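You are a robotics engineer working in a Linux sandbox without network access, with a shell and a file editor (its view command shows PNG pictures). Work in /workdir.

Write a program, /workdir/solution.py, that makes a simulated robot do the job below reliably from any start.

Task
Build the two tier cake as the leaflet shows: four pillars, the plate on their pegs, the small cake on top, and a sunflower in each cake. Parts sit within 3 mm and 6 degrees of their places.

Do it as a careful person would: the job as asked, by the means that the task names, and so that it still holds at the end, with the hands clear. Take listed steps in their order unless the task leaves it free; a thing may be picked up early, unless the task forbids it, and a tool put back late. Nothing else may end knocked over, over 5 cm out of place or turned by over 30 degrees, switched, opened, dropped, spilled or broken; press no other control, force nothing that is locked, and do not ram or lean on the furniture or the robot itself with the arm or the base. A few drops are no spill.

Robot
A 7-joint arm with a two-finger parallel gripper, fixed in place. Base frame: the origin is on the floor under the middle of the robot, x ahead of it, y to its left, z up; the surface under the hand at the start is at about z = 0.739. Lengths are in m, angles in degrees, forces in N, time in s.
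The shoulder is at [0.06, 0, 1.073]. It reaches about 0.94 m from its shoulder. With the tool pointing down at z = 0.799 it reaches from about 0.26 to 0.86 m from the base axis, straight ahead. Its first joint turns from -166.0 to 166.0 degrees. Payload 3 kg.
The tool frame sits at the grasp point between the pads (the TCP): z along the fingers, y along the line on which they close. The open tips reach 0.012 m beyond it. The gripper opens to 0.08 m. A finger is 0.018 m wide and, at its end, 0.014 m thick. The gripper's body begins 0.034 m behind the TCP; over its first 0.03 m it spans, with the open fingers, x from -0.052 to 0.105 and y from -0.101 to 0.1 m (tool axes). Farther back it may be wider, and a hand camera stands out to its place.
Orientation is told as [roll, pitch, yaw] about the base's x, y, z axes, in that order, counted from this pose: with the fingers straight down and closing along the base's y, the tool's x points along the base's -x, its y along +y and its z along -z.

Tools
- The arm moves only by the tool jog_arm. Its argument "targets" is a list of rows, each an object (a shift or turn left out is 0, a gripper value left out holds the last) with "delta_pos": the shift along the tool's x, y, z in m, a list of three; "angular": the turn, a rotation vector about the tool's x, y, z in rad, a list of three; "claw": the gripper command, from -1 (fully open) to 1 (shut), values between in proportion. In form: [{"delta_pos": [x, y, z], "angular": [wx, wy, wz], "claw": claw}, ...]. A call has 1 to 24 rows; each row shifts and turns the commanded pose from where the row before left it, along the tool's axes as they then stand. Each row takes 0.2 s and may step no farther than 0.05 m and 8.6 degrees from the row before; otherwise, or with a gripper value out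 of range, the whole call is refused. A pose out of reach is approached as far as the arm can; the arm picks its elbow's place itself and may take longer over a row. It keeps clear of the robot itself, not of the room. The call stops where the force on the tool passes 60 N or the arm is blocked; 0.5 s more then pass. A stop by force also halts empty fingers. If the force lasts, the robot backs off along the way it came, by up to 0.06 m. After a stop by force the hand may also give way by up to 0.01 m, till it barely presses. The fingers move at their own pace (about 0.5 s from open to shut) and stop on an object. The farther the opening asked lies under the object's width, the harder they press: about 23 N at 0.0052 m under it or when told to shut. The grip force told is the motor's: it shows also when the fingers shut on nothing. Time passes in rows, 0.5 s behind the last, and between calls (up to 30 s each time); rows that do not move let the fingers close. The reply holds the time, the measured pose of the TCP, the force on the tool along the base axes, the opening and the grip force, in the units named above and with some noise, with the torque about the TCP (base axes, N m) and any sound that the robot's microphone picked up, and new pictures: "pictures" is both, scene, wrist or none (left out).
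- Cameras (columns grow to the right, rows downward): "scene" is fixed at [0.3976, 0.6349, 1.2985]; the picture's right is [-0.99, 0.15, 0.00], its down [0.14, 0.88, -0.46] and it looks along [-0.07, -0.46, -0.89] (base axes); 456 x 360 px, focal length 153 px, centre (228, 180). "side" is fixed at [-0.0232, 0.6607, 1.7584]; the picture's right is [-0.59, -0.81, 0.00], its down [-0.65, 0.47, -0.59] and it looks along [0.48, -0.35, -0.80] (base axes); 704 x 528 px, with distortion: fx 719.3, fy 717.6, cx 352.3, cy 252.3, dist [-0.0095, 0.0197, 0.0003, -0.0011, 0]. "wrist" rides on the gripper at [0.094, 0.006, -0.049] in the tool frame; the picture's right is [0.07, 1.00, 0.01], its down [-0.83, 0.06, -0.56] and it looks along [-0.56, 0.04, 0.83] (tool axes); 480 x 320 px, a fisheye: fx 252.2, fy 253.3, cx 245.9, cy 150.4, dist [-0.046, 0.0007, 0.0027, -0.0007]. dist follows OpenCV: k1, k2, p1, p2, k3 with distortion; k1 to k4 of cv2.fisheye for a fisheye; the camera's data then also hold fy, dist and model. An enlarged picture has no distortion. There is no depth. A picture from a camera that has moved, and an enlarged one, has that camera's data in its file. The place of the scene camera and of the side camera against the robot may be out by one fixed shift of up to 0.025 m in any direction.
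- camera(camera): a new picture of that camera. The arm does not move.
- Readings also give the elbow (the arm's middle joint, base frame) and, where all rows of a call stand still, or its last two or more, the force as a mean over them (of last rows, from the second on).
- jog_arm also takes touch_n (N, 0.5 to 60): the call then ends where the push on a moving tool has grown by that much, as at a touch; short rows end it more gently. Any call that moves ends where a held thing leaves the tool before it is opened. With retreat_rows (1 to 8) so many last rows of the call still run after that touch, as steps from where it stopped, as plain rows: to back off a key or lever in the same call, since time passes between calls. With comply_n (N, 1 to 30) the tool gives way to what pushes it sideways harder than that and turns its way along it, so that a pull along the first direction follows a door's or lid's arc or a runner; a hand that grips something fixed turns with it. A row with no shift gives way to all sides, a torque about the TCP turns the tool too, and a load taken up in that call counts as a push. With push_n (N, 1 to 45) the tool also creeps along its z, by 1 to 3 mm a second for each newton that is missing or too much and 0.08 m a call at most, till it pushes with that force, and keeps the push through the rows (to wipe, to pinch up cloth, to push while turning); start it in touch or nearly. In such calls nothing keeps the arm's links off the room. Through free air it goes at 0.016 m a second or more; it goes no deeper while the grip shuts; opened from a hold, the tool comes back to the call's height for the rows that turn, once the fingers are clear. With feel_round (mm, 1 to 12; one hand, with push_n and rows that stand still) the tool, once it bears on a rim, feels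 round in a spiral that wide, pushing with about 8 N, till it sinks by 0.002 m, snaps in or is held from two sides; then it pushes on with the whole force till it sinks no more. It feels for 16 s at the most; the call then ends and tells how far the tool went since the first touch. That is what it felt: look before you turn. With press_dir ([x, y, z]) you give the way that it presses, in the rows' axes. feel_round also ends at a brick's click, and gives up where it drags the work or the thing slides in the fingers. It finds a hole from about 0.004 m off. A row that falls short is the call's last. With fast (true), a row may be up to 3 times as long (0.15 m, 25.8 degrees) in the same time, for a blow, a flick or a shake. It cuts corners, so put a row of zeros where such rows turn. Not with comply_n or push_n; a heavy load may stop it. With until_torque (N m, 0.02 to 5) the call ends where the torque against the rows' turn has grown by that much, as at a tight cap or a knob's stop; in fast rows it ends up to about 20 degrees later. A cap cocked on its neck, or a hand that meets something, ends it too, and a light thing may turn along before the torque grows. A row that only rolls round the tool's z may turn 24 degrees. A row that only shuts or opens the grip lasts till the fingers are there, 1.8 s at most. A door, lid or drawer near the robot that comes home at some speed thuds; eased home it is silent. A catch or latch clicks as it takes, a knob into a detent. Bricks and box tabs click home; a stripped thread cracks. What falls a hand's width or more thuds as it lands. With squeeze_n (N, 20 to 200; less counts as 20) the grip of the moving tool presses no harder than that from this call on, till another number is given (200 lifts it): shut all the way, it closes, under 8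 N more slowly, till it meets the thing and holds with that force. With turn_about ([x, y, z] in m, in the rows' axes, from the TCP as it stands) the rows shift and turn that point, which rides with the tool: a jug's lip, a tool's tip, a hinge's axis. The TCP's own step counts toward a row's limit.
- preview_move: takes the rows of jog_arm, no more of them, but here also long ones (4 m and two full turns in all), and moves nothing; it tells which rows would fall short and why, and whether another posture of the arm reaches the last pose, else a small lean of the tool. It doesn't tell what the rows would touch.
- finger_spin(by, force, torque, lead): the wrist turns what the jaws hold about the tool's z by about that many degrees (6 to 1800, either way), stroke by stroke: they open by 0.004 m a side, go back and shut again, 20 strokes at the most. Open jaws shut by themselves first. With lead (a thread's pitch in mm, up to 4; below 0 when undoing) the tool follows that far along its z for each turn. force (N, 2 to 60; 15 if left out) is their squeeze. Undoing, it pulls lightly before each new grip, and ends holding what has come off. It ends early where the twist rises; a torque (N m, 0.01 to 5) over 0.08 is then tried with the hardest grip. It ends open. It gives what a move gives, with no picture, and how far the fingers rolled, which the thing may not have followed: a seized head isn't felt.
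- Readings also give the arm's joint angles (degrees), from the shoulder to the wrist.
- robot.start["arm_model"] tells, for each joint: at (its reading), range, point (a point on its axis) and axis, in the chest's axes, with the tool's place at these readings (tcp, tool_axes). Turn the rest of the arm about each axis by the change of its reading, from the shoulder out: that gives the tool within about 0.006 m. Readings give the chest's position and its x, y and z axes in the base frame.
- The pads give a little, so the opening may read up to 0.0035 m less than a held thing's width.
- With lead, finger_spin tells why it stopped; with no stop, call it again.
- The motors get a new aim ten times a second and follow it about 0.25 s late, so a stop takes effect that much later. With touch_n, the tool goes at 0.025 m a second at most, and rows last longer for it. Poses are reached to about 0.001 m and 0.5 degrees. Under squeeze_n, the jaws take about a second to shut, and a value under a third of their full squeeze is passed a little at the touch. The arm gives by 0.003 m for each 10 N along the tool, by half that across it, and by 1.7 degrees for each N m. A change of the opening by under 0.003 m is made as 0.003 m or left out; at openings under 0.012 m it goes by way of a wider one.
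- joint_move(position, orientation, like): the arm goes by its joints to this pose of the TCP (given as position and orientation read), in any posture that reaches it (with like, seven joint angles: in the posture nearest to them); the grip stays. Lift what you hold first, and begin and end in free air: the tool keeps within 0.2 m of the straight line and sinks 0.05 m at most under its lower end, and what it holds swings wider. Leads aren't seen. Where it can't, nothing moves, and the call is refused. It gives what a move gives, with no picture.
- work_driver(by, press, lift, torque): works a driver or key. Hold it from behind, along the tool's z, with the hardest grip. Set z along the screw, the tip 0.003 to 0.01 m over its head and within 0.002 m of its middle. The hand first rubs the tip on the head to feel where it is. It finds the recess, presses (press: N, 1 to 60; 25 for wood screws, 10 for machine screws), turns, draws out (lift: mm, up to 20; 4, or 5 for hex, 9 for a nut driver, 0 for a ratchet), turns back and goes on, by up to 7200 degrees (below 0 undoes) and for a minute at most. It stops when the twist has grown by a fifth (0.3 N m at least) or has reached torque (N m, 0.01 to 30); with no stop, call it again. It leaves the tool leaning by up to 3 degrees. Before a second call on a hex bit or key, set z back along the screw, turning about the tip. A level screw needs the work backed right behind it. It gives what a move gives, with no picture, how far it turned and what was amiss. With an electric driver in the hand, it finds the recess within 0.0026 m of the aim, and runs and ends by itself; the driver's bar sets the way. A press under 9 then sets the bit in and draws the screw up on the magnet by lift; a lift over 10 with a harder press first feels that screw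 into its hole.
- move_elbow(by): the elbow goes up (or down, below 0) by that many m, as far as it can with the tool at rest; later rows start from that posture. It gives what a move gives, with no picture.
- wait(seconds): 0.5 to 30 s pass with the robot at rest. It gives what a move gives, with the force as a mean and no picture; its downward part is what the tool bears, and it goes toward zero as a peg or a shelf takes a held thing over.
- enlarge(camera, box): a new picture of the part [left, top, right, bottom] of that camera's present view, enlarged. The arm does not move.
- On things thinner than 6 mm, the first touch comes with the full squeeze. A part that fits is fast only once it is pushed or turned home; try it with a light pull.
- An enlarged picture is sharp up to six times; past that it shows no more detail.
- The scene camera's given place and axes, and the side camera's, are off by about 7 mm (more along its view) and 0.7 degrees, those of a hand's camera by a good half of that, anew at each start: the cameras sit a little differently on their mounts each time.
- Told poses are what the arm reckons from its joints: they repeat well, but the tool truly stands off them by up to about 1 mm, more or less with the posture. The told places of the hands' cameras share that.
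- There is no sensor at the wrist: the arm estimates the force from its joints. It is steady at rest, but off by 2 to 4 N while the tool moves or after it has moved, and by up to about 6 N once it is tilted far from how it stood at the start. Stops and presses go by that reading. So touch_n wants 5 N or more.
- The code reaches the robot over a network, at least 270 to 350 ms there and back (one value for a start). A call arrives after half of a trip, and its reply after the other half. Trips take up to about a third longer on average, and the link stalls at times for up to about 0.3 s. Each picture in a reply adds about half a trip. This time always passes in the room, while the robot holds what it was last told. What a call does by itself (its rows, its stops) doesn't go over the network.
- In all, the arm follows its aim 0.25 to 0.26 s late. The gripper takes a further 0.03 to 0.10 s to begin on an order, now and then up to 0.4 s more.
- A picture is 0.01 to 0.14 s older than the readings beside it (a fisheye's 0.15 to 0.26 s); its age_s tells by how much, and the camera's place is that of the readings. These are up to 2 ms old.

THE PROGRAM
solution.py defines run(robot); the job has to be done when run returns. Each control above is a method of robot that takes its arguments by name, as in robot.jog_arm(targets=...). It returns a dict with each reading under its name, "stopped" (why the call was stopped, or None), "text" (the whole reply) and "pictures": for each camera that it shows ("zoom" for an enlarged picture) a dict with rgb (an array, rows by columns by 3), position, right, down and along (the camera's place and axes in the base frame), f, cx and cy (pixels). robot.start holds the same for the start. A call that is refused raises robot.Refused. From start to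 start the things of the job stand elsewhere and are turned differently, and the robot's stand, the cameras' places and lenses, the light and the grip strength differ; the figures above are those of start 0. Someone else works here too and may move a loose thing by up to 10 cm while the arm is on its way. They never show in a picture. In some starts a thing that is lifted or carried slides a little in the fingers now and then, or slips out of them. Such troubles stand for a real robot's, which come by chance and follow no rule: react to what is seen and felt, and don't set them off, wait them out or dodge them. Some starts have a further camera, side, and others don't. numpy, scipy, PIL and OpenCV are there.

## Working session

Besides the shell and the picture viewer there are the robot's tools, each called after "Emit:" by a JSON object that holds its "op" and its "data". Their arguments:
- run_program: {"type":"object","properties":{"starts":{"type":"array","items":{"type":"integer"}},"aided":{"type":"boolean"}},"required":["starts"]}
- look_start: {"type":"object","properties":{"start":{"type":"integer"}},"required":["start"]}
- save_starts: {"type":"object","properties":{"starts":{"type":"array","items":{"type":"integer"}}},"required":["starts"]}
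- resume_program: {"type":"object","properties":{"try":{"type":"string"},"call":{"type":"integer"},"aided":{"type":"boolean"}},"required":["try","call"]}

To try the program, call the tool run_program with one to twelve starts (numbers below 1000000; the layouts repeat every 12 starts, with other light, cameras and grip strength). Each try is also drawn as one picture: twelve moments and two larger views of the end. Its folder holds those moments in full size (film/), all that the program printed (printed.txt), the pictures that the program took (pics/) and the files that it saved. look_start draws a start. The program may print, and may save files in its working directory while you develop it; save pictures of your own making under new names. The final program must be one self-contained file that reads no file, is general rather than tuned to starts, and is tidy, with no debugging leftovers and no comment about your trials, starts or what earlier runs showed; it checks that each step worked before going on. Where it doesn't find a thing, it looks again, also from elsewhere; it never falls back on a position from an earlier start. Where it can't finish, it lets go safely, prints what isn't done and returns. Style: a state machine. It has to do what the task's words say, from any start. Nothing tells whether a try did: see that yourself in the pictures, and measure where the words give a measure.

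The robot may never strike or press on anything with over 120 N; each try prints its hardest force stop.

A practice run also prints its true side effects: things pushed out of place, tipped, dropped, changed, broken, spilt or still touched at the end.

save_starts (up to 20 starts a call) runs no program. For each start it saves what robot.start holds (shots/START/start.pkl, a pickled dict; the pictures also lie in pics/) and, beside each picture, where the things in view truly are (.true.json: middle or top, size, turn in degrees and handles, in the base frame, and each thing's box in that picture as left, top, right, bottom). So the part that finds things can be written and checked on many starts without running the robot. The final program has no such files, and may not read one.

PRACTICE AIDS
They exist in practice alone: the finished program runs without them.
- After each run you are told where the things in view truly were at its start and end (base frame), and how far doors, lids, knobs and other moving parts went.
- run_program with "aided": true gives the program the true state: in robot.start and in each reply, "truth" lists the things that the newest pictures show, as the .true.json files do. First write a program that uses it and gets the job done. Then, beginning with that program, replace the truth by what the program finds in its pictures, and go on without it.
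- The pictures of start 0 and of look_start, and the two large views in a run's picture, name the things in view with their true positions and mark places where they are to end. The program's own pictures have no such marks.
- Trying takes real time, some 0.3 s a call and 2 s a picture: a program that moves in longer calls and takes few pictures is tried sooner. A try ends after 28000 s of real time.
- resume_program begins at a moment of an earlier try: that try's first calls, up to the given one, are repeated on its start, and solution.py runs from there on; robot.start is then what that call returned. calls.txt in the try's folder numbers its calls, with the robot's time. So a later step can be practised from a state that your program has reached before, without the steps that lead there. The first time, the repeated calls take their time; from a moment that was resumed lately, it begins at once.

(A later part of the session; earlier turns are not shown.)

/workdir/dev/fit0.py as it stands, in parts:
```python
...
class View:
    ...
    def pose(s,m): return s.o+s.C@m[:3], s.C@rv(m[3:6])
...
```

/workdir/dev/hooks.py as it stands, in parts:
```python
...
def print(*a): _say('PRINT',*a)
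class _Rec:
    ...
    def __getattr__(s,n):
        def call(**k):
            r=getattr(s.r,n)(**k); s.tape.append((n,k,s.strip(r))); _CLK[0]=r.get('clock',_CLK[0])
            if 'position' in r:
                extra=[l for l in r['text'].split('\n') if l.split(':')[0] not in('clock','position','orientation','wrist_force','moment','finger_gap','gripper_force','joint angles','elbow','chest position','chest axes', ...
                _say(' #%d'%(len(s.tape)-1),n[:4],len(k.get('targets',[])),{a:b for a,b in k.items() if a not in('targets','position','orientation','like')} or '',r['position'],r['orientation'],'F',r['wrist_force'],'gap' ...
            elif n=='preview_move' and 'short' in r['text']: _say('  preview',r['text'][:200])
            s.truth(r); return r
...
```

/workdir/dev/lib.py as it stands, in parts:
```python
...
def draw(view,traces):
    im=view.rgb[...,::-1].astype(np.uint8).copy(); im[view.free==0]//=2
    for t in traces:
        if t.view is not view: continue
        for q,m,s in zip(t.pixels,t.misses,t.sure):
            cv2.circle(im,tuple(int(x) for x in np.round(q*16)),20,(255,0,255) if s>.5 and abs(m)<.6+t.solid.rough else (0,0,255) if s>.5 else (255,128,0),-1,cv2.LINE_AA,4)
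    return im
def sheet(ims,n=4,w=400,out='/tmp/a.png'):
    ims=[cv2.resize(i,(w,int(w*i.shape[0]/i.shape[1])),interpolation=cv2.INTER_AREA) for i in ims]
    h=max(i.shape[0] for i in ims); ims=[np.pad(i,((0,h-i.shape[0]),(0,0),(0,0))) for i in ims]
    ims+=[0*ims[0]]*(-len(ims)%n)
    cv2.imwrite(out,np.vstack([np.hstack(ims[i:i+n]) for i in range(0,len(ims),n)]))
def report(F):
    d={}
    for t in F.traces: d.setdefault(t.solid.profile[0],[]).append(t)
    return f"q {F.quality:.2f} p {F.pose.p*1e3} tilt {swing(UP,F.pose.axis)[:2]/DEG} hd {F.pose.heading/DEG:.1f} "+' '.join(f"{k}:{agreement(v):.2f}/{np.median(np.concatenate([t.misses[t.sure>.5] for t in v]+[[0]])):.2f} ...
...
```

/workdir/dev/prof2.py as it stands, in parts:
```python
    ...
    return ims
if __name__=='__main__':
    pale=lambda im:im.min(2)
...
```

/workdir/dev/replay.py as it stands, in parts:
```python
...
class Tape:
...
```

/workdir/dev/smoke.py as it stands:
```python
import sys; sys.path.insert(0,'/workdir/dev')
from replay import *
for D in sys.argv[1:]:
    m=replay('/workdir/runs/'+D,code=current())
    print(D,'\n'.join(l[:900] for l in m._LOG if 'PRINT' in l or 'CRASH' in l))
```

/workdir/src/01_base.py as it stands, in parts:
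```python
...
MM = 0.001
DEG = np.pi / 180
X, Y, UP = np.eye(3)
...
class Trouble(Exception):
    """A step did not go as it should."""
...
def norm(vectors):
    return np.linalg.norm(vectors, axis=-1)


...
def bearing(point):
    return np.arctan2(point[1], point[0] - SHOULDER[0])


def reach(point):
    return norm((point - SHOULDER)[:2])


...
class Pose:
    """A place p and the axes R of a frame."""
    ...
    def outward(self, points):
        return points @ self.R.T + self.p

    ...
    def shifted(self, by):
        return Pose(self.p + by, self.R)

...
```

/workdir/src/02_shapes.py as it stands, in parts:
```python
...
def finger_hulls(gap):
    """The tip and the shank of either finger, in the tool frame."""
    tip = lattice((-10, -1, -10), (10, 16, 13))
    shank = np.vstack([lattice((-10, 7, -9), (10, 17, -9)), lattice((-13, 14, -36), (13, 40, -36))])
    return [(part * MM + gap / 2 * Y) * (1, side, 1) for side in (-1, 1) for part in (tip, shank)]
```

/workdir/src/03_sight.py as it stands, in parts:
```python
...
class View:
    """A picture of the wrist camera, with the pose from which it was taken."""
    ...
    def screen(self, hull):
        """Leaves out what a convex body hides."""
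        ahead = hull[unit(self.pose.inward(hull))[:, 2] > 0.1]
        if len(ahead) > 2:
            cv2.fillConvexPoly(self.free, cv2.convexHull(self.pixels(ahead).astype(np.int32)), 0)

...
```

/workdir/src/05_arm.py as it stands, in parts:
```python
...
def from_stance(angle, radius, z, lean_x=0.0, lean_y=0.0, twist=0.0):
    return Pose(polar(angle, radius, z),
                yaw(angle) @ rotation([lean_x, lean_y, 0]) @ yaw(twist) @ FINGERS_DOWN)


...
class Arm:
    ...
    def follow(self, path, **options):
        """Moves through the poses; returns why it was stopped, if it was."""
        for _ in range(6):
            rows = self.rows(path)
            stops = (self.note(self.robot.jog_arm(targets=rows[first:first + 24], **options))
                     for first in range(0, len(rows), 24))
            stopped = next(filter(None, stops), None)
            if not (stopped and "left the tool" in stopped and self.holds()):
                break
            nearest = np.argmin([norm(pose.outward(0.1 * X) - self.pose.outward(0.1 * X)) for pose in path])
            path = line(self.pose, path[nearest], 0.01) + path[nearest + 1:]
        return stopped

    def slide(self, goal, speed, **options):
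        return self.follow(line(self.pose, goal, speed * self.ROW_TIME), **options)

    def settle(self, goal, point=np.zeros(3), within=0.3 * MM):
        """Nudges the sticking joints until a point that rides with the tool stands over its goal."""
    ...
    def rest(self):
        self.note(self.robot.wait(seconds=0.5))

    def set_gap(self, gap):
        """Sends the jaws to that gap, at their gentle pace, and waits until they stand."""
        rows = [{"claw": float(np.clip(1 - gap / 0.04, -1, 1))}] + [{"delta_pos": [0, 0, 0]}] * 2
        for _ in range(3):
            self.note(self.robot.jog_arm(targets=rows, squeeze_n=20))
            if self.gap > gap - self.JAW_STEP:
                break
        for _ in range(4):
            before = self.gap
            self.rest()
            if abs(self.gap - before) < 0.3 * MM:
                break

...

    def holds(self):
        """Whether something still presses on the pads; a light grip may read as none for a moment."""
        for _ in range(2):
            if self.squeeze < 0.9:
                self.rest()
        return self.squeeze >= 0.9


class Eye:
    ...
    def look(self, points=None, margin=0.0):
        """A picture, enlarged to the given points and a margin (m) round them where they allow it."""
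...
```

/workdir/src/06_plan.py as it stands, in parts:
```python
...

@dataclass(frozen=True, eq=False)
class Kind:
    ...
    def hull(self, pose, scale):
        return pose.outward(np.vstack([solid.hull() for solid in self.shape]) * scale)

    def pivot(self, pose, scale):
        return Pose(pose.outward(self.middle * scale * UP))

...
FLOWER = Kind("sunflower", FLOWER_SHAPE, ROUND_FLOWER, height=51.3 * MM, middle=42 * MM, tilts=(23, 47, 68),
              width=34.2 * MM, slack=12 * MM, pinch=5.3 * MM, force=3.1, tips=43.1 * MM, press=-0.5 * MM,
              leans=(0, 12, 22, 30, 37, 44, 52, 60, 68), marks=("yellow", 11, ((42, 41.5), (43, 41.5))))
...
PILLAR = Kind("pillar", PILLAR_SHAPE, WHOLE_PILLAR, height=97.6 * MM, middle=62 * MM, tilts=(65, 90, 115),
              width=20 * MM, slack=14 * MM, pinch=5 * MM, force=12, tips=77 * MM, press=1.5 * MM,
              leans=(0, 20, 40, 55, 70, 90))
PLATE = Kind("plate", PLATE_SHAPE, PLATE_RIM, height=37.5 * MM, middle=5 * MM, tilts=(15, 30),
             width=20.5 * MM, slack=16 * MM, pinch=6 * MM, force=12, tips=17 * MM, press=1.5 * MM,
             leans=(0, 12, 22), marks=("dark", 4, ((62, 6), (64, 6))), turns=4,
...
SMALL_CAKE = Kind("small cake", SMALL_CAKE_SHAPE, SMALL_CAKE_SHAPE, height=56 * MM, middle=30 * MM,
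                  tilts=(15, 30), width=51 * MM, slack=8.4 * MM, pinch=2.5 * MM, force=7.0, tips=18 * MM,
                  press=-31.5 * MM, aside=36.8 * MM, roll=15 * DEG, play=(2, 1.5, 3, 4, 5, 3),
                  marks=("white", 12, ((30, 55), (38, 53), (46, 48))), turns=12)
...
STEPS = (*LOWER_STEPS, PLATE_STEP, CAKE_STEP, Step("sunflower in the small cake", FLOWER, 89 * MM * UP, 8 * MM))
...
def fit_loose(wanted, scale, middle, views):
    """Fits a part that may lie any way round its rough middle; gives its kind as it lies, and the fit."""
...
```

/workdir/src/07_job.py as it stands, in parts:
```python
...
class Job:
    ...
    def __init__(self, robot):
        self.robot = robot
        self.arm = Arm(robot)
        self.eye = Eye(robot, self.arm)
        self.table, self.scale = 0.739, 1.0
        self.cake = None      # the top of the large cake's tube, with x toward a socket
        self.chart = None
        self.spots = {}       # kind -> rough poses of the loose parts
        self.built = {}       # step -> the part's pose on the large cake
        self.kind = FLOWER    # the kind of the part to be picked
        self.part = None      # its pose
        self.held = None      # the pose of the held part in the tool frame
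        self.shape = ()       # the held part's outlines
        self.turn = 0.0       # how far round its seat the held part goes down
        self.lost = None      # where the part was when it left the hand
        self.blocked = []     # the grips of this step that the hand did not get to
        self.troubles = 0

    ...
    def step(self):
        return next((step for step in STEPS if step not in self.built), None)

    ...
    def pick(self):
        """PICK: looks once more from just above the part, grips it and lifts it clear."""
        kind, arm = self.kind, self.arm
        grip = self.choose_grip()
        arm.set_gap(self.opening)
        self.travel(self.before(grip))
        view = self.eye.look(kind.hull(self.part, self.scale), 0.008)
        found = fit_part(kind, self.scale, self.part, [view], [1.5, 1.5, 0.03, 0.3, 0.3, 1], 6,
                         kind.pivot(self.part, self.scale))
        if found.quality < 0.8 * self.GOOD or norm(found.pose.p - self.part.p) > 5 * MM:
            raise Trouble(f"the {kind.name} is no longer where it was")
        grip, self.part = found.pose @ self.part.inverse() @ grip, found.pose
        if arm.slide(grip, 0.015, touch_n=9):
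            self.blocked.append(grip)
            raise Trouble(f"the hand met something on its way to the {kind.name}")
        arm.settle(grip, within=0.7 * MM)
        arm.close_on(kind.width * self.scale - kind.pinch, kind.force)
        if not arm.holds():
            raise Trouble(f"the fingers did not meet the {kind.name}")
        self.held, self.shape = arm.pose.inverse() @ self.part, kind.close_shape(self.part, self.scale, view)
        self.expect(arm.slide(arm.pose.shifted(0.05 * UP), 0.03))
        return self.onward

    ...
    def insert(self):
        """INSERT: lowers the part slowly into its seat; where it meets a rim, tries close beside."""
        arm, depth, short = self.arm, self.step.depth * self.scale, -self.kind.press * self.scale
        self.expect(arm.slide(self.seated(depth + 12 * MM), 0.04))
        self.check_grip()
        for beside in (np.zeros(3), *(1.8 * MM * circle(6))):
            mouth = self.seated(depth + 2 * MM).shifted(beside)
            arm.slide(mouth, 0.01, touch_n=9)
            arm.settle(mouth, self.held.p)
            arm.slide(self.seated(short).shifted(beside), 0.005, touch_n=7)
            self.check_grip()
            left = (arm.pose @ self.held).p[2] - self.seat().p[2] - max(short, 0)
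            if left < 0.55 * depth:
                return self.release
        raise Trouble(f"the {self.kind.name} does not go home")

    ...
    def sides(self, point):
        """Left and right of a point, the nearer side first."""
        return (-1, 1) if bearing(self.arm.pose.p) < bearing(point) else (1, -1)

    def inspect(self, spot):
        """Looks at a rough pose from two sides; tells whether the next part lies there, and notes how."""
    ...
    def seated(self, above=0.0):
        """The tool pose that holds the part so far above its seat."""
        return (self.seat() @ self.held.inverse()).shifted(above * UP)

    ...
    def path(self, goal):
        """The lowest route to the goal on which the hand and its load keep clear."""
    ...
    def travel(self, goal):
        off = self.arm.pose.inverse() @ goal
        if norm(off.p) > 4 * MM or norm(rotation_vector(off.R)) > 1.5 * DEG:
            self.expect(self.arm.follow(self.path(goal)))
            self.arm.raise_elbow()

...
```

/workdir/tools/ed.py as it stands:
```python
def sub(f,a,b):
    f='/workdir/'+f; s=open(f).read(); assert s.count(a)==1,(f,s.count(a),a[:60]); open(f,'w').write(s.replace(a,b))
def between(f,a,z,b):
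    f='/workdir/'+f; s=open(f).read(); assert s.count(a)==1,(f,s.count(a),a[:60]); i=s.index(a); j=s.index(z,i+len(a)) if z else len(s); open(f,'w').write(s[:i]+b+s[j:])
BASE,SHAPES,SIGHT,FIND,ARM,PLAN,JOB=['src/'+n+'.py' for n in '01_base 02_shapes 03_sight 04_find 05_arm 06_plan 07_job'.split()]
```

```bash
cd /workdir && python - <<'P'
exec(open('tools/ed.py').read())
sub(PLAN,"pinch=2.5 * MM","pinch=6.5 * MM")
sub(PLAN,"tips=77 * MM, press=1.5 * MM","tips=77 * MM, press=0.2 * MM")
sub(PLAN,"tips=17 * MM, press=1.5 * MM","tips=17 * MM, press=0.8 * MM")
between(ARM,"        for _ in range(4):\n            before = self.gap","    def holds",'''        for _ in range(6):
            before = self.gap
            self.rest()
            if abs(self.gap - before) < 0.3 * MM and self.gap > gap - 1.5 * MM:
                break

    def close_on(self, gap, force):
        """Closes to that gap, and a step further if the thing is too soft to bear that force."""
        self.set_gap(gap)
        if self.squeeze < 0.8 * force:
            self.set_gap(max(self.JAW_STEP, gap - self.JAW_STEP))

''')
sub(JOB,'''            arm.slide(mouth, 0.01, touch_n=9)
            arm.settle(mouth, self.held.p)
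            arm.slide(self.seated(short).shifted(beside), 0.005, touch_n=7)
''','''            if not arm.slide(mouth, 0.01, touch_n=9):
                arm.settle(mouth, self.held.p)
                arm.slide(self.seated(short).shifted(beside), 0.005, touch_n=7)
''')
sub(JOB,'''        if not arm.holds():
            raise Trouble(f"the fingers did not meet''','''        if kind is SMALL_CAKE:   # it keeps a dent there
            self.blocked.append(grip)
        if not arm.holds():
            raise Trouble(f"the fingers did not meet''')
sub(JOB,"# the grips of this step that the hand did not get to","# the grips of this step that should not be tried again")
P
sed -i 's/self\.blocked/self.shunned/g' src/07_job.py
grep -c "TOUCH" <(for r in runs/050_* runs/040_* runs/044_*; do tools/lg $(basename $r) | grep ' t9 '; done); for r in runs/050_* runs/040_* runs/044_*; do tools/lg $(basename $r) | grep  'STATE\| t9 .*TOUCH' | grep -B1 TOUCH | sed "s/^/$(basename $r) /" | cut -c1-150; done
grep 'SPOTS sunfl\|PRINT\|true sunfl\|STATE find\|dented' runs/050_start95/log.txt | sed -n '/small cake on the plate/,$p' | tail -42 | cut -c1-170
```

```text
18
050_start89 1129.4 STATE insert small cake on the plate call 623
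050_start89 1139.0 #627 5 t9 [0.5461 0.1967 0.9559] [-9.9 11.3 23.8] F [1.0 0.0 -0.4] gap 0.0388 11.5 TOUCH r5
050_start89 --
050_start89 1653.2 STATE insert small cake on the plate call 905
050_start89 1666.9 #909 8 t9 [0.5589 0.1818 0.974] [-0.7 6.1 -1.5] F [-0.1 -0.6 -1.9] gap 0.0426 21.0 TOUCH r4
050_start89 --
050_start89 1812.0 STATE pick small cake on the plate call 994
050_start89 1830.1 #1001 24 t9 [0.5591 0.1862 0.9604] [5.2 6.3 20.1] F [-1.0 -0.8 0.1] gap 0.0585 0.1 TOUCH r24
050_start89 --
050_start89 1925.8 STATE pick small cake on the plate call 1056
050_start89 1944.0 #1063 24 t9 [0.5418 0.1683 0.9682] [7.1 -5.1 65.1] F [-0.8 -0.6 0.6] gap 0.0585 0.0 TOUCH r24
050_start89 --
050_start89 2240.7 STATE pick small cake on the plate call 1235
050_start89 2257.4 #1243 24 t9 [0.5481 0.2033 0.9915] [-10.5 -2.9 19.8] F [-0.4 -0.3 1.0] gap 0.0585 0.3 TOUCH r12
040_start69  283.4 STATE pick sunflower in the large cake call 163
040_start69  302.1 #170 24 t9 [0.5091 0.2821 0.779] [15.3 14.7 -63.3] F [0.1 0.2 4.2] gap 0.0454 0.0 TOUCH r24
040_start69 --
040_start69  406.0 STATE pick sunflower in the large cake call 229
040_start69  427.0 #237 24 t9 [0.5066 0.2805 0.779] [-32.7 26.6 142.7] F [0.9 -0.1 3.8] gap 0.0454 0.1 TOUCH r24
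040_start69 --
040_start69  533.6 STATE pick sunflower in the large cake call 296
040_start69  554.4 #304 24 t9 [0.5064 0.282 0.7788] [-32.3 26.5 142.9] F [0.2 -0.6 3.8] gap 0.0454 0.1 TOUCH r24
040_start69 --
040_start69  661.9 STATE pick sunflower in the large cake call 364
040_start69  680.0 #371 24 t9 [0.5114 0.2845 0.78] [-1.6 0.8 84.6] F [0.6 0.7 2.1] gap 0.0454 0.1 TOUCH r24
040_start69 --
040_start69  789.9 STATE pick sunflower in the large cake call 432
040_start69  807.4 #439 24 t9 [0.512 0.2855 0.7804] [-1.1 1.7 84.3] F [0.6 0.3 0.9] gap 0.0454 0.1 TOUCH r24
040_start69 --
040_start69  914.1 STATE pick sunflower in the large cake call 498
040_start69  932.9 #505 24 t9 [0.5122 0.2841 0.7794] [-0.8 1.7 84.0] F [0.4 0.8 2.8] gap 0.0454 0.4 TOUCH r24
040_start69 --
040_start69 1048.2 STATE pick sunflower in the large cake call 566
040_start69 1066.0 #573 24 t9 [0.5127 0.2857 0.7805] [-0.6 9.0 83.2] F [0.0 0.7 -0.7] gap 0.0454 0.0 TOUCH r23
040_start69 --
040_start69 1179.4 STATE pick sunflower in the large cake call 633
040_start69 1197.5 #640 24 t9 [0.5133 0.2849 0.7799] [-0.2 9.5 83.2] F [0.0 0.1 0.5] gap 0.0454 0.0 TOUCH r23
040_start76  649.1 STATE pick near pillar call 377
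040_start76  663.6 #384 24 t9 [0.288 0.6035 0.7955] [-0.5 34.8 37.5] F [0.8 -1.8 0.4] gap 0.0333 0.0 TOUCH r11
040_start76 --
040_start76  753.1 STATE pick near pillar call 437
040_start76  768.1 #444 24 t9 [0.2871 0.6037 0.7959] [-0.6 34.5 37.4] F [-0.6 -0.8 0.8] gap 0.0333 0.2 TOUCH r11
040_start76 --
040_start76  859.6 STATE pick near pillar call 497
040_start76  875.1 #504 24 t9 [0.2874 0.6028 0.7946] [-0.6 34.9 37.9] F [0.0 -0.6 1.6] gap 0.0333 0.1 TOUCH r11
040_start76 --
040_start76  968.0 STATE pick near pillar call 556
040_start76  983.5 #563 24 t9 [0.2877 0.6034 0.7943] [-0.6 34.4 37.5] F [1.1 0.1 0.2] gap 0.0333 0.1 TOUCH r12
040_start76 --
040_start76 1170.7 STATE pick near pillar call 664
040_start76 1187.7 #672 24 t9 [0.2875 0.6025 0.7944] [-0.2 35.1 38.0] F [-1.0 -1.7 0.2] gap 0.0333 0.0 TOUCH r11
 582.0 STATE find small cake on the plate call 346
 666.0 PRINT done: small cake on the plate
 666.0 STATE find sunflower in the small cake call 399
 685.3     true sunflower pick [0.34, 0.676, 0.762] yaw 154.0 tilt 47 [0.712, 0.811]
 687.9   dented q 0.01 p [359.79 772.8  741.92] tilt [-0.27  0.16] hd 24.9 17.1:0.00/80 40.25:0.02/132 38.85:0.02/132
 687.9 PRINT pick: the sunflower is no longer where it was
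 770.2   SPOTS sunflower [[330, 648, 740]]
 770.2 STATE find sunflower in the small cake call 468
 792.2   dented q 0.09 p [346.08 677.97 724.57] tilt [-5.75 -3.22] hd 10.4 17.1:0.25/169 40.25:0.05/264 38.85:0.03/264
 792.2   dented q 0.41 p [322.77 648.64 754.17] tilt [-58.18  34.91] hd 3.8 17.1:0.41/173 40.25:0.00/0 38.85:0.00/0
 792.2 PRINT find: no sunflower is in sight
 878.0   SPOTS sunflower [[327, 648, 740]]
 878.0 STATE find sunflower in the small cake call 534
 900.9   dented q 0.09 p [348.08 678.26 725.43] tilt [-5.29 -6.17] hd 10.2 17.1:0.22/169 40.25:0.06/264 38.85:0.04/264
 900.9   dented q 0.42 p [322.52 649.31 752.93] tilt [-56.68  35.16] hd 31.8 17.1:0.42/177 40.25:0.00/0 38.85:0.00/0
 900.9 PRINT find: no sunflower is in sight
 978.5   SPOTS sunflower [[351, 696, 740]]
 978.5 STATE find sunflower in the small cake call 590
 998.2   dented q 0.12 p [355.03 702.77 732.37] tilt [ 20.51 -12.74] hd 0.1 17.1:0.36/160 40.25:0.05/264 38.85:0.03/264
1027.7     true sunflower pick [0.34, 0.675, 0.811] yaw 154.0 tilt 47 [0.762, 0.861]
1035.8     true sunflower pick [0.344, 0.605, 0.906] yaw 83.0 tilt 53 [0.844, 0.969]
1041.3     true sunflower pick [0.365, 0.527, 0.994] yaw 0.0 tilt 23 [0.947, 1.041]
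1044.7     true sunflower pick [0.375, 0.482, 1.035] yaw -29.0 tilt 1 [1.008, 1.063]
1049.8     true sunflower pick [0.525, 0.382, 1.035] yaw -29.0 tilt 2 [1.007, 1.063]
1055.5     true sunflower pick [0.525, 0.382, 0.98] yaw -33.0 tilt 0 [0.953, 1.007]
1059.5     true sunflower pick [0.525, 0.382, 0.97] yaw -30.0 tilt 1 [0.942, 0.997]
1073.5     true sunflower pick [0.525, 0.382, 0.96] yaw -29.0 tilt 1 [0.933, 0.987]
1089.3 PRINT done: sunflower in the small cake
1092.5 PRINT the cake is built
```

```bash
cd /workdir && grep -n 'shunned\|pinch=\|press=' src/*.py | cut -c1-150; grep 'inspect' runs/050_start95/log.txt | awk '$1>700' | cut -c1-200; cat tools/show.py; cat dev/cache.py dev/fc.py
```

```text
src/06_plan.py:43:              width=34.2 * MM, slack=12 * MM, pinch=5.3 * MM, force=3.1, tips=43.1 * MM, press=-0.5 * MM,
src/06_plan.py:47:                  tilts=(23, 47, 68), width=8 * MM, slack=16 * MM, pinch=4 * MM, force=10, tips=31 * MM,
src/06_plan.py:48:                  press=0.0, leans=(30, 37, 44, 52, 60, 68), marks=("yellow", 11, ((42, 10), (43, 10))))
src/06_plan.py:50:              width=20 * MM, slack=14 * MM, pinch=5 * MM, force=12, tips=77 * MM, press=0.2 * MM,
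src/06_plan.py:53:             width=20.5 * MM, slack=16 * MM, pinch=6 * MM, force=12, tips=17 * MM, press=0.8 * MM,
src/06_plan.py:57:                  tilts=(15, 30), width=51 * MM, slack=8.4 * MM, pinch=6.5 * MM, force=7.0, tips=18 * MM,
src/06_plan.py:58:                  press=-31.5 * MM, aside=36.8 * MM, roll=15 * DEG, play=(2, 1.5, 3, 4, 5, 3),
src/07_job.py:25:        self.shunned = []     # the grips of this step that should not be tried again
src/07_job.py:129:            self.shunned.append(grip)
src/07_job.py:134:            self.shunned.append(grip)
src/07_job.py:190:        self.troubles, self.lost, self.shunned = 0, None, []
src/07_job.py:211:            self.shunned.append(grip)
src/07_job.py:351:        unlike = [norm(tool.outward(HAND) - grip.outward(HAND)).max() for grip in self.shunned]
 792.2   fit176 inspect q 0.17 p [345.18 677.37 725.06] tilt [-6.54 -2.61] hd 0.0 17.1:0.24/169 40.7:0.11/250 moved [ 15.18  29.37 -15.12]
 792.2   fit177 inspect q 0.09 p [346.08 677.97 724.57] tilt [-5.75 -3.22] hd 10.4 17.1:0.25/169 40.25:0.05/264 38.85:0.03/264 moved [ 0.9   0.6  -0.49]
 792.2   fit196 inspect q 0.52 p [323.56 648.14 753.81] tilt [-56.88  32.51] hd -0.1 17.1:0.20/176 40.7:0.74/250 moved [ -6.44 -16.89  10.16]
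 792.2   fit197 inspect q 0.41 p [322.77 648.64 754.17] tilt [-58.18  34.91] hd 3.8 17.1:0.41/173 40.25:0.00/0 38.85:0.00/0 moved [-0.79  0.5   0.37]
 792.2   fit216 inspect q 0.14 p [337.98 631.19 775.13] tilt [-4.72 -8.69] hd 0.1 27.2:0.12/184 40.7:0.15/250 moved [  7.98 -16.81   1.74]
 792.2   fit217 inspect q 0.06 p [338.64 630.73 775.77] tilt [ -6.48 -10.2 ] hd -1.4 27.2:0.11/184 40.25:0.07/264 38.85:0.02/264 moved [ 0.66 -0.46  0.64]
 792.2   fit218 inspect q 0.56 p [340.92 677.94 766.46] tilt [-40.66  19.67] hd 0.0 27.2:0.06/184 40.7:0.92/250 moved [10.92 25.89 -7.75]
 792.2   fit219 inspect q 0.17 p [341.16 678.7  764.28] tilt [-47.66  21.76] hd 22.5 27.2:0.17/184 40.25:0.00/0 38.85:0.00/0 moved [ 0.24  0.76 -2.18]
 900.9   fit224 inspect q 0.17 p [348.55 676.07 725.68] tilt [-7.88 -7.41] hd 1.9 17.1:0.24/169 40.7:0.12/250 moved [ 21.55  28.07 -14.5 ]
 900.9   fit225 inspect q 0.09 p [348.08 678.26 725.43] tilt [-5.29 -6.17] hd 10.2 17.1:0.22/169 40.25:0.06/264 38.85:0.04/264 moved [-0.47  2.19 -0.25]
 900.9   fit244 inspect q 0.53 p [323.24 648.1  752.86] tilt [-55.81  32.24] hd 0.1 17.1:0.21/173 40.7:0.74/250 moved [ -3.76 -16.93   9.21]
 900.9   fit245 inspect q 0.42 p [322.52 649.31 752.93] tilt [-56.68  35.16] hd 31.8 17.1:0.42/177 40.25:0.00/0 38.85:0.00/0 moved [-0.72  1.21  0.07]
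 900.9   fit264 inspect q 0.14 p [336.95 633.75 772.43] tilt [-3.8  -4.32] hd 0.2 27.2:0.13/184 40.7:0.15/250 moved [  9.95 -14.25  -0.96]
 900.9   fit265 inspect q 0.08 p [338.22 633.23 777.21] tilt [-5.3  -9.81] hd 4.6 27.2:0.16/184 40.25:0.07/264 38.85:0.04/264 moved [ 1.27 -0.52  4.78]
 900.9   fit266 inspect q 0.56 p [340.96 677.82 766.35] tilt [-40.5   19.58] hd 0.1 27.2:0.05/184 40.7:0.92/250 moved [13.96 25.76 -7.86]
 900.9   fit267 inspect q 0.18 p [341.52 678.49 764.79] tilt [-48.75  20.29] hd 21.6 27.2:0.18/184 40.25:0.00/0 38.85:0.00/0 moved [ 0.57  0.68 -1.57]
 998.2   fit272 inspect q 0.22 p [347.12 693.08 729.74] tilt [ 7.71 -2.2 ] hd 0.1 17.1:0.32/165 40.7:0.14/250 moved [ -3.88  -2.92 -10.45]
 998.2   fit273 inspect q 0.12 p [355.03 702.77 732.37] tilt [ 20.51 -12.74] hd 0.1 17.1:0.36/160 40.25:0.05/264 38.85:0.03/264 moved [7.92 9.7  2.64]
 998.2   fit292 inspect q 0.92 p [331.39 657.83 743.37] tilt [-41.92  20.2 ] hd 0.1 17.1:0.85/175 40.7:0.95/250 moved [-19.61 -55.19  -0.28]
 998.2   fit293 inspect q 0.83 p [331.14 657.63 743.84] tilt [-42.3   20.42] hd 23.3 17.1:0.85/174 40.25:0.87/199 38.85:0.74/200 moved [-0.24 -0.21  0.47]
# show.py run:fit,fit,... run:fit ...  -> /tmp/a.png
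import sys; sys.path.insert(0,'/workdir/dev'); exec(open('/workdir/dev/lib.py').read())
from replay import *
ims=[]
for a in sys.argv[1:]:
    D,ns=a.split(':'); ns=[int(n) for n in ns.split(',')]
    def on(n,who,F,args,k):
        if n in ns:
            for v in args[3]: im=draw(v,F.traces); cv2.putText(im,f'{D} {n} {who} {F.quality:.2f}',(5,20),0,.6,(0,255,0),2); ims.append(im)
        if n>=max(ns): raise StopIteration
    replay('/workdir/runs/'+D,on)
n=min(4,len(ims)) if len(ims)!=6 else 3; sheet(ims,n,min(720,1520//n))
# cache.py run ... : keeps the arguments of a run's fits
import sys; sys.path.insert(0,'/workdir/dev')
from replay import *
for D in sys.argv[1:]:
    m=module(open(f'/workdir/runs/{D}/solution.py').read()); T=Tape(f'/workdir/runs/{D}'); out=[]; J=[]
    _look=m.Eye.look
    def look(s,*a,**k):
        v=_look(s,*a,**k); v.src=(T.files[T.k-1],list(T.t[T.i][2]['pictures'].values())[0],T.t[T.i][2].get('truth')); return v
    m.Eye.look=look; m._START=lambda r:(J.append(m.Job(r)),J[0])[1]
    P=lambda p:p and (p.p,p.R)
    def on(n,who,F,a,k):
        j=J[0]
        if (who=='check_grip' or a[3][0].squash) and out and out[-1]['views'][0][0][0]==a[3][0].src[0]: return
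        out.append(dict(n=n,who=who,step=m.STEPS.index(j.step),scale=a[1],guess=P(a[2][0]),found=P(F.pose),q=F.quality,gap=j.arm.gap,squeeze=j.arm.squeeze,cake=P(j.cake),t=m._CLK[0],
            built={m.STEPS.index(s):P(p) for s,p in j.built.items()},views=[(v.src,P(v.pose),P(v.tool)) for v in a[3]]))
        if j.troubles>5: raise StopIteration
    m._ONFIT.append(on); m.run(T); pickle.dump(out,open(f'/workdir/runs/{D}/fits.pkl','wb'))
import sys; exec(open('/workdir/dev/lib.py').read())
NAME={'sunflower':'sunflower pick','pillar':'white cake pillar','plate':'white separator plate','small cake':'red velvet top tier'}
class Rec:
    def __init__(s,run,d):
        s.__dict__.update(d); s.run=run; s.kind=STEPS[s.step].kind
        for k in('guess','found','cake'): setattr(s,k,d[k] and Pose(*d[k]))
    def load(s):
        V=[]
        for (f,p,truth),pose,tool in s.views:
            v=View(dict(p,rgb=cv2.imread(f)[...,::-1]),Pose(),Pose()); v.pose=Pose(*pose); v.tool=Pose(*tool)
            for h in finger_hulls(s.gap): v.screen(v.tool.outward(h))
            V.append(v)
        return V
    def truth(s,pose=None):
        c=(pose or s.found).outward(UP*s.kind.height*s.scale/2)
        L=[t for t in s.views[-1][0][2] or [] if t['name']==NAME[s.kind.name]]
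        if not L: return None
        t=min(L,key=lambda t:norm(c-t['centre'])); return dict(t,err=(c-t['centre'])*1e3)
def recs(pat,who,kind):
    for f in sorted(glob.glob(f'/workdir/runs/{pat}/fits.pkl')):
        for d in pickle.load(open(f,'rb')):
            if d['who']==who and STEPS[d['step']].kind.name==kind: yield Rec(f.split('/')[-2],d)
```

```bash
cd /workdir && cat dev/lib.py dev/replay.py; cat > dev/insp.py <<'P'
import sys,re; sys.path.insert(0,'/workdir/dev'); exec(open('/workdir/dev/lib.py').read())
from replay import Tape
def inspections(pat,kindname='sunflower',tname='sunflower pick'):
    for D in sorted(glob.glob('/workdir/runs/'+pat)):
        try: snap=pickle.load(open(D+'/snap.pkl','rb')); T=Tape(D)
        except Exception: continue
        calls=[int(x) for x in re.findall(r'STATE .* call (\d+)',open(D+'/log.txt').read())]
        pics=[i for i,t in enumerate(T.t) if i and t[2].get('pictures')]
        for c,(name,d,spots,built,mount,bracket,fix) in sorted(snap.items()):
            if name!='find' or STEPS[len(built)].kind.name!=kindname: continue
            end=min([x for x in calls if x>c]+[10**6]); I=[i for i in pics if c<i<=end]
            for sp,pair in zip(spots[kindname],zip(I[::2],I[1::2])):
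                def load(pair=pair,mount=mount,bracket=bracket,T=T,pics=pics):
                    V=[]
                    for i in pair:
                        v=View(dict(list(T.t[i][2]['pictures'].values())[0],rgb=cv2.imread(T.files[pics.index(i)])[...,::-1]),Pose(*mount[1:]),Pose(*bracket[1:]))
                        for h in finger_hulls(T.t[i-1][2]['finger_gap']): v.screen(v.tool.outward(h))
                        V.append(v)
                    return V
                tr=[t for i in pair for t in T.t[i][2].get('truth') or [] if t['name']==tname]
                tr=min(tr[::-1],key=lambda t:norm((sp[1]-t['centre'])[:2])) if tr else None
                yield D.split('/')[-1],pair[0],Pose(*sp[1:]),d['scale'],tr,load
if __name__=='__main__':
    for run,i,sp,S,tr,load in inspections('0[3-5]*'):
        if tr and tr['tilt']>15 and norm((sp.p-tr['centre'])[:2])<.12:
            k,F=fit_loose(FLOWER,S,FLOWER.pivot(sp,S),load())
            print(run,i,'tilt',tr['tilt'],'spot off %.0f'%(norm((sp.p-tr['centre'])[:2])*1e3),k.name[:4],'q %.2f'%F.quality,'tilt %.0f'%(F.pose.tilt/DEG),'err %.0f'%(norm(F.pose.outward(UP*k.height*S/2)-tr['centre'])*1e3),flush=True)
P
timeout 570 python dev/insp.py > /tmp/insp0.txt; cat /tmp/insp0.txt
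```

```text
import glob, pickle, sys, time, os
for _f in sorted(glob.glob('/workdir/src/*.py')): exec(compile(open(_f).read(),_f,'exec'))
np.set_printoptions(precision=2,suppress=True,linewidth=200)
def load(f,mount=Pose()):
    p=pickle.load(open(f,'rb')); v=View(p,mount,Pose()); v.tool=Pose(p['tool_p'],p['tool_R']); v.truth=p.get('truth'); return v
def draw(view,traces):
    im=view.rgb[...,::-1].astype(np.uint8).copy(); im[view.free==0]//=2
    for t in traces:
        if t.view is not view: continue
        for q,m,s in zip(t.pixels,t.misses,t.sure):
            cv2.circle(im,tuple(int(x) for x in np.round(q*16)),20,(255,0,255) if s>.5 and abs(m)<.6+t.solid.rough else (0,0,255) if s>.5 else (255,128,0),-1,cv2.LINE_AA,4)
    return im
def sheet(ims,n=4,w=400,out='/tmp/a.png'):
    ims=[cv2.resize(i,(w,int(w*i.shape[0]/i.shape[1])),interpolation=cv2.INTER_AREA) for i in ims]
    h=max(i.shape[0] for i in ims); ims=[np.pad(i,((0,h-i.shape[0]),(0,0),(0,0))) for i in ims]
    ims+=[0*ims[0]]*(-len(ims)%n)
    cv2.imwrite(out,np.vstack([np.hstack(ims[i:i+n]) for i in range(0,len(ims),n)]))
def report(F):
    d={}
    for t in F.traces: d.setdefault(t.solid.profile[0],[]).append(t)
    return f"q {F.quality:.2f} p {F.pose.p*1e3} tilt {swing(UP,F.pose.axis)[:2]/DEG} hd {F.pose.heading/DEG:.1f} "+' '.join(f"{k}:{agreement(v):.2f}/{np.median(np.concatenate([t.misses[t.sure>.5] for t in v]+[[0]])):.2f}" for k,v in d.items())
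def tune(F,S):
    d={}
    for t in F.traces: d.setdefault(t.solid.profile,[]).append(t)
    for prof,ts in d.items():
        A=[];b=[]
        pr=np.array(prof,float)
        for t in ts:
            fr=F.pose@Pose(t.solid.at.p*S,t.solid.at.R); k=t.sure>.6
            P=fr.inward(t.points[k])/S*1e3; N=t.normals[k]@fr.R; r=norm(P[:,:2]); nr=(N[:,:2]*P[:,:2]).sum(1)/r
            j=norm(np.c_[r,P[:,2]][:,None]-pr).argmin(1); a=np.zeros((len(r),len(pr),2)); a[np.arange(len(r)),j]=np.c_[nr,N[:,2]]
            A.append(a.reshape(len(r),2*len(pr))); b.append(t.misses[k]/S)
        A=np.vstack(A); b=np.concatenate(b); w=np.ones(len(b))
        for i in range(20):
            x=np.linalg.solve((A.T*w)@A+.3*np.eye(A.shape[1]),(A.T*w)@b); w=1/(1+((b-A@x)/(.2+ts[0].solid.rough))**2)
        print('   ',[(round(float(u),2),round(float(v),2),int(n)) for (u,v),n in zip(pr+x.reshape(-1,2),(A[:,::2]!=0).sum(0))],'mad %.2f'%np.median(abs(b-A@x)))
"""replay(folder, onfit, code=None): runs a try's program again on its recorded replies"""
import pickle, glob, cv2, sys, types, numpy as np
class Tape:
    offline_tape=True
    class Refused(Exception): pass
    def __init__(s,D):
        s.t=pickle.load(open(D+'/tape.pkl','rb')); s.i=0; s.start=s.t[0][2]
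        s.files=[f for f in sorted(glob.glob(D+'/pics/*.png'),key=lambda f:int(f.split('/')[-1].split('_')[0])) if '/000_' not in f]; s.k=0; s.last=s.start
    def __getattr__(s,n):
        def call(**k):
            pic=n in('camera','enlarge')
            if s.i+1>=len(s.t): raise StopIteration
            while n=='wait' and s.i+2<len(s.t) and s.t[s.i+1][0] in('jog_arm','preview_move','joint_move'): s.i+=1
            if not pic and s.t[s.i+1][0]!=n: return s.last if n!='preview_move' else {'text':''}
            s.i+=1
            while pic and s.t[s.i][0] not in('camera','enlarge'):
                s.i+=1
                if s.i>=len(s.t): raise StopIteration
            r=s.t[s.i][2]
            if 'position' in r: s.last=r
            r=dict(r,pictures={a:dict(p) for a,p in r['pictures'].items()})
            for p in r['pictures'].values(): p['rgb']=cv2.imread(s.files[s.k])[...,::-1]; s.k+=1
            return r
        return call
def current(): return ''.join(open(f).read() for f in sorted(glob.glob('/workdir/src/*.py')))+open('/workdir/dev/hooks.py').read()
def module(code):
    m=types.ModuleType('sol'); sys.modules['sol']=m; exec(compile(code,'sol','exec'),m.__dict__); return m
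def replay(D,onfit=None,code=None,prep=None):
    m=module(code or open(D+'/solution.py').read())
    if onfit: m._ONFIT.append(onfit)
    if prep: prep(m)
    m.run(Tape(D)); return m
032_start64 478 tilt 47 spot off 67 over q 0.04 tilt 20 err 161
032_start64 484 tilt 47 spot off 18 sunf q 0.88 tilt 47 err 0
032_start65 158 tilt 56 spot off 2 over q 0.16 tilt 26 err 56
032_start65 164 tilt 56 spot off 22 sunf q 0.86 tilt 56 err 1
032_start66 398 tilt 47 spot off 14 sunf q 0.95 tilt 47 err 3
032_start67 487 tilt 47 spot off 38 sunf q 0.97 tilt 47 err 2
032_start67 542 tilt 47 spot off 41 sunf q 0.97 tilt 47 err 3
032_start67 597 tilt 47 spot off 5 sunf q 0.97 tilt 47 err 3
032_start67 653 tilt 47 spot off 38 sunf q 0.97 tilt 47 err 3
032_start67 708 tilt 47 spot off 38 sunf q 0.97 tilt 47 err 3
032_start67 762 tilt 47 spot off 41 sunf q 0.97 tilt 47 err 2
032_start67 821 tilt 47 spot off 5 sunf q 0.97 tilt 47 err 3
032_start67 879 tilt 47 spot off 38 sunf q 0.97 tilt 47 err 3
040_start69 154 tilt 149 spot off 49 sunf q 0.14 tilt 75 err 136
040_start69 160 tilt 149 spot off 6 over q 0.94 tilt 31 err 1
040_start69 220 tilt 150 spot off 48 sunf q 0.15 tilt 75 err 135
040_start69 226 tilt 150 spot off 5 over q 0.96 tilt 29 err 1
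040_start69 287 tilt 150 spot off 48 sunf q 0.13 tilt 76 err 134
040_start69 293 tilt 150 spot off 5 over q 0.96 tilt 29 err 1
040_start69 355 tilt 151 spot off 47 over q 0.13 tilt 76 err 149
040_start69 361 tilt 151 spot off 4 over q 0.97 tilt 29 err 1
040_start69 423 tilt 151 spot off 47 over q 0.13 tilt 76 err 147
040_start69 429 tilt 151 spot off 5 over q 0.96 tilt 28 err 1
040_start69 489 tilt 152 spot off 47 sunf q 0.13 tilt 75 err 134
040_start69 495 tilt 152 spot off 5 over q 0.96 tilt 28 err 1
040_start69 557 tilt 152 spot off 47 over q 0.13 tilt 76 err 146
040_start69 563 tilt 152 spot off 5 over q 0.96 tilt 28 err 1
040_start69 624 tilt 152 spot off 47 over q 0.13 tilt 76 err 146
040_start69 630 tilt 152 spot off 5 over q 0.96 tilt 28 err 1
040_start74 242 tilt 46 spot off 18 sunf q 0.81 tilt 46 err 2
040_start78 401 tilt 47 spot off 20 sunf q 0.93 tilt 47 err 1
040_start83 538 tilt 47 spot off 12 over q 0.30 tilt 41 err 243
040_start83 544 tilt 47 spot off 21 sunf q 0.97 tilt 47 err 1
040_start84 473 tilt 47 spot off 20 sunf q 0.98 tilt 47 err 1
040_start86 480 tilt 59 spot off 33 sunf q 0.08 tilt 62 err 280
040_start86 486 tilt 59 spot off 21 sunf q 0.87 tilt 59 err 1
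044_start69 58 tilt 149 spot off 49 sunf q 0.15 tilt 75 err 136
044_start69 64 tilt 149 spot off 6 over q 0.94 tilt 31 err 1
044_start69 142 tilt 47 spot off 44 sunf q 0.18 tilt 54 err 100
044_start69 149 tilt 47 spot off 20 sunf q 0.87 tilt 47 err 1
044_start69 563 tilt 47 spot off 31 sunf q 0.46 tilt 52 err 1
044_start69 628 tilt 47 spot off 31 sunf q 0.46 tilt 50 err 1
044_start69 680 tilt 47 spot off 31 sunf q 0.46 tilt 51 err 1
044_start69 738 tilt 47 spot off 31 sunf q 0.47 tilt 51 err 1
044_start69 805 tilt 47 spot off 31 sunf q 0.47 tilt 51 err 1
044_start69 861 tilt 47 spot off 31 sunf q 0.46 tilt 50 err 1
044_start69 923 tilt 47 spot off 31 sunf q 0.46 tilt 50 err 1
044_start69 989 tilt 47 spot off 31 sunf q 0.46 tilt 50 err 1
046_start60 84 tilt 180 spot off 21 over q 0.98 tilt 0 err 1
046_start60 158 tilt 180 spot off 18 over q 0.99 tilt 0 err 1
046_start60 234 tilt 47 spot off 16 sunf q 0.97 tilt 47 err 0
047_start82 84 tilt 144 spot off 11 over q 0.94 tilt 36 err 1
047_start82 152 tilt 47 spot off 17 sunf q 0.93 tilt 47 err 1
048_start69 86 tilt 152 spot off 7 over q 0.98 tilt 28 err 1
048_start69 152 tilt 47 spot off 14 sunf q 0.97 tilt 47 err 1
049_start73 81 tilt 180 spot off 19 over q 0.98 tilt 0 err 2
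049_start73 145 tilt 47 spot off 19 sunf q 0.97 tilt 47 err 2
050_start89 157 tilt 180 spot off 22 over q 0.99 tilt 0 err 2
050_start89 231 tilt 47 spot off 41 sunf q 0.95 tilt 47 err 2
050_start90 414 tilt 47 spot off 23 sunf q 0.84 tilt 47 err 3
050_start92 481 tilt 47 spot off 2 sunf q 0.18 tilt 48 err 262
050_start92 487 tilt 47 spot off 17 sunf q 0.98 tilt 47 err 1
050_start95 471 tilt 47 spot off 30 sunf q 0.41 tilt 68 err 8
050_start95 537 tilt 47 spot off 31 sunf q 0.42 tilt 67 err 8
050_start95 593 tilt 47 spot off 23 sunf q 0.83 tilt 47 err 1
```

```bash
cd /workdir && cat > /tmp/v.py <<'P'
__name__='x'; exec(open('/workdir/dev/insp.py').read().replace("@dataclass","@dataclass"))
P
cat > /tmp/v.py <<'P'
import sys; sys.path.insert(0,'/workdir/dev')
from insp import *
ims=[]
for pat,n in (('044_start69',563),('050_start95',471),('050_start95',593)):
    for run,i,sp,S,tr,load in inspections(pat):
        if i==n:
            V=load(); k,F=fit_loose(FLOWER,S,FLOWER.pivot(sp,S),V); print(report(F)); ims+=[draw(v,F.traces) for v in V]
sheet(ims,3,450)
P
python /tmp/v.py
```

```text
q 0.46 p [770.06 621.57 741.17] tilt [-27.08  44.48] hd 16.7 (17.1, 36.7):0.46/0.04 (40.25, 41.05):0.00/0.00 (38.85, 41):0.00/0.00
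q 0.41 p [322.77 648.64 754.17] tilt [-58.18  34.91] hd 3.8 (17.1, 36.7):0.41/0.14 (40.25, 41.05):0.00/0.00 (38.85, 41):0.00/0.00
q 0.83 p [331.14 657.63 743.84] tilt [-42.3   20.42] hd 23.3 (17.1, 36.7):0.85/0.11 (40.25, 41.05):0.87/0.09 (38.85, 41):0.74/0.13
```

View /tmp/a.png

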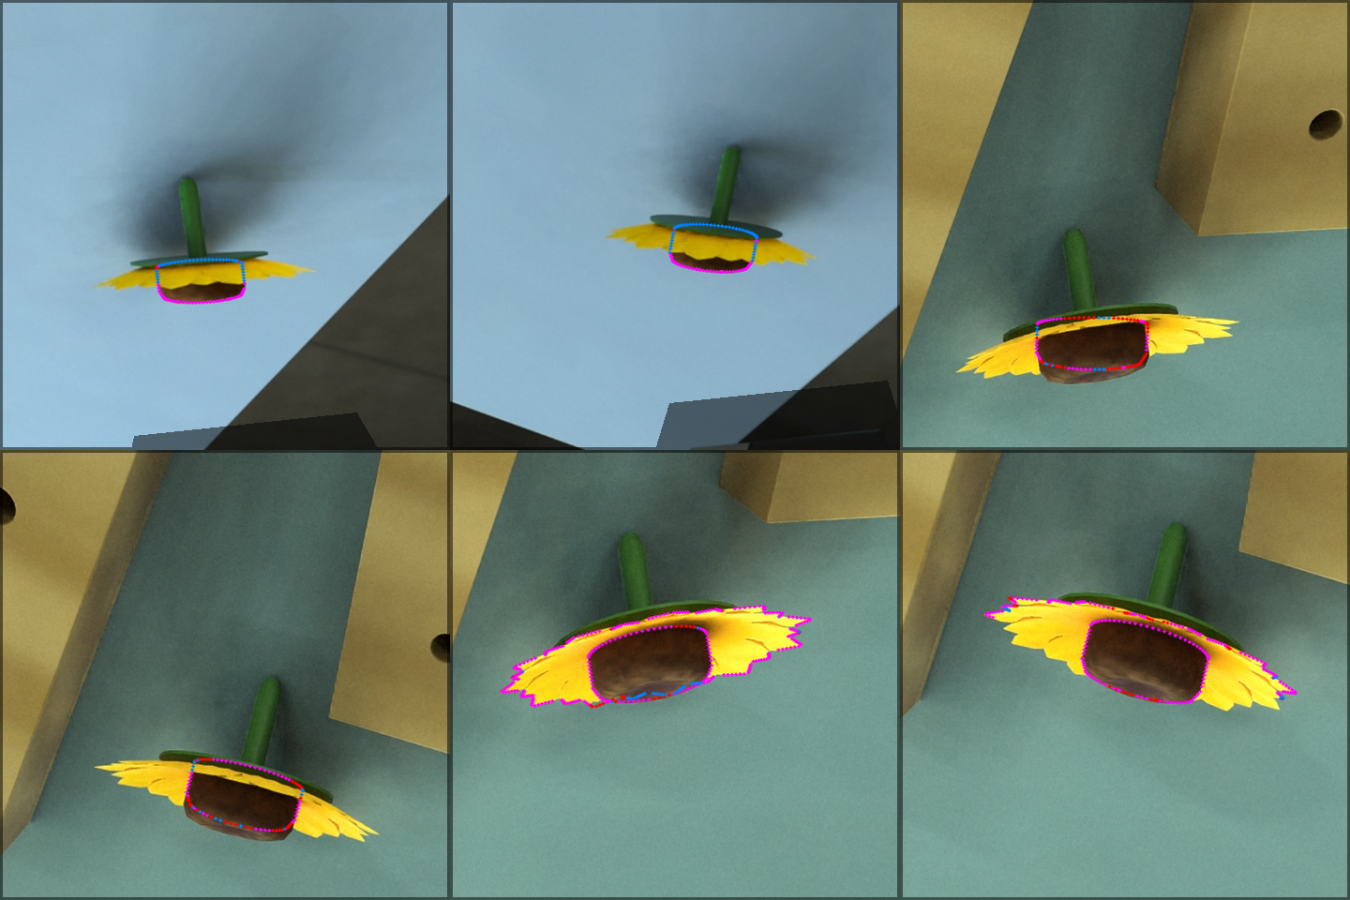

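```bash
cd /workdir && python - <<'P'
exec(open('tools/ed.py').read())
between(JOB,"    def inspect(self, spot):","    def check_grip",'''    def inspect(self, spot):
        """Looks at a rough pose from two sides; tells whether the next part lies there, and notes how."""
        kind = self.step.kind
        middle = kind.pivot(spot, self.scale)
        around = norm(kind.hull(spot, self.scale) - middle.p).max()
        for beyond in (-0.08, 0.06):   # what shows only doubtfully at a slant is viewed from above
            views, radius = [], np.clip(reach(middle.p) + beyond, 0.36, 0.74 + beyond / 2)
            for side in self.sides(middle.p):
                angle = min(bearing(middle.p), 110 * DEG - 0.12 / radius) + side * 0.12 / radius
                self.travel(from_stance(angle, radius, max(self.table + self.CLEAR, middle.p[2] + 0.18)))
                views.append(self.eye.look(middle.p[None], around + 0.025))
            self.kind, found = fit_loose(kind, self.scale, middle, views)
            if not 0.25 < found.quality < 0.6:
                break
        self.part = found.pose
        return found.quality > self.GOOD

''')
P
# distribution of accepted inspect qualities
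for r in runs/050_* runs/040_*; do grep -B1 'STATE pick' $r/log.txt | grep -o 'inspect q [0-9.]*\|dented q [0-9.]*'; done | awk '{printf "%.1f\n",int($3*10)/10}' | sort | uniq -c
./mk; python dev/smoke.py 040_start78 | tail -2
```

```text
      1 0.3
      2 0.5
      1 0.6
     10 0.7
     81 0.8
    123 0.9
 759.5 PRINT done: sunflower in the small cake
 762.1 PRINT the cake is built
```

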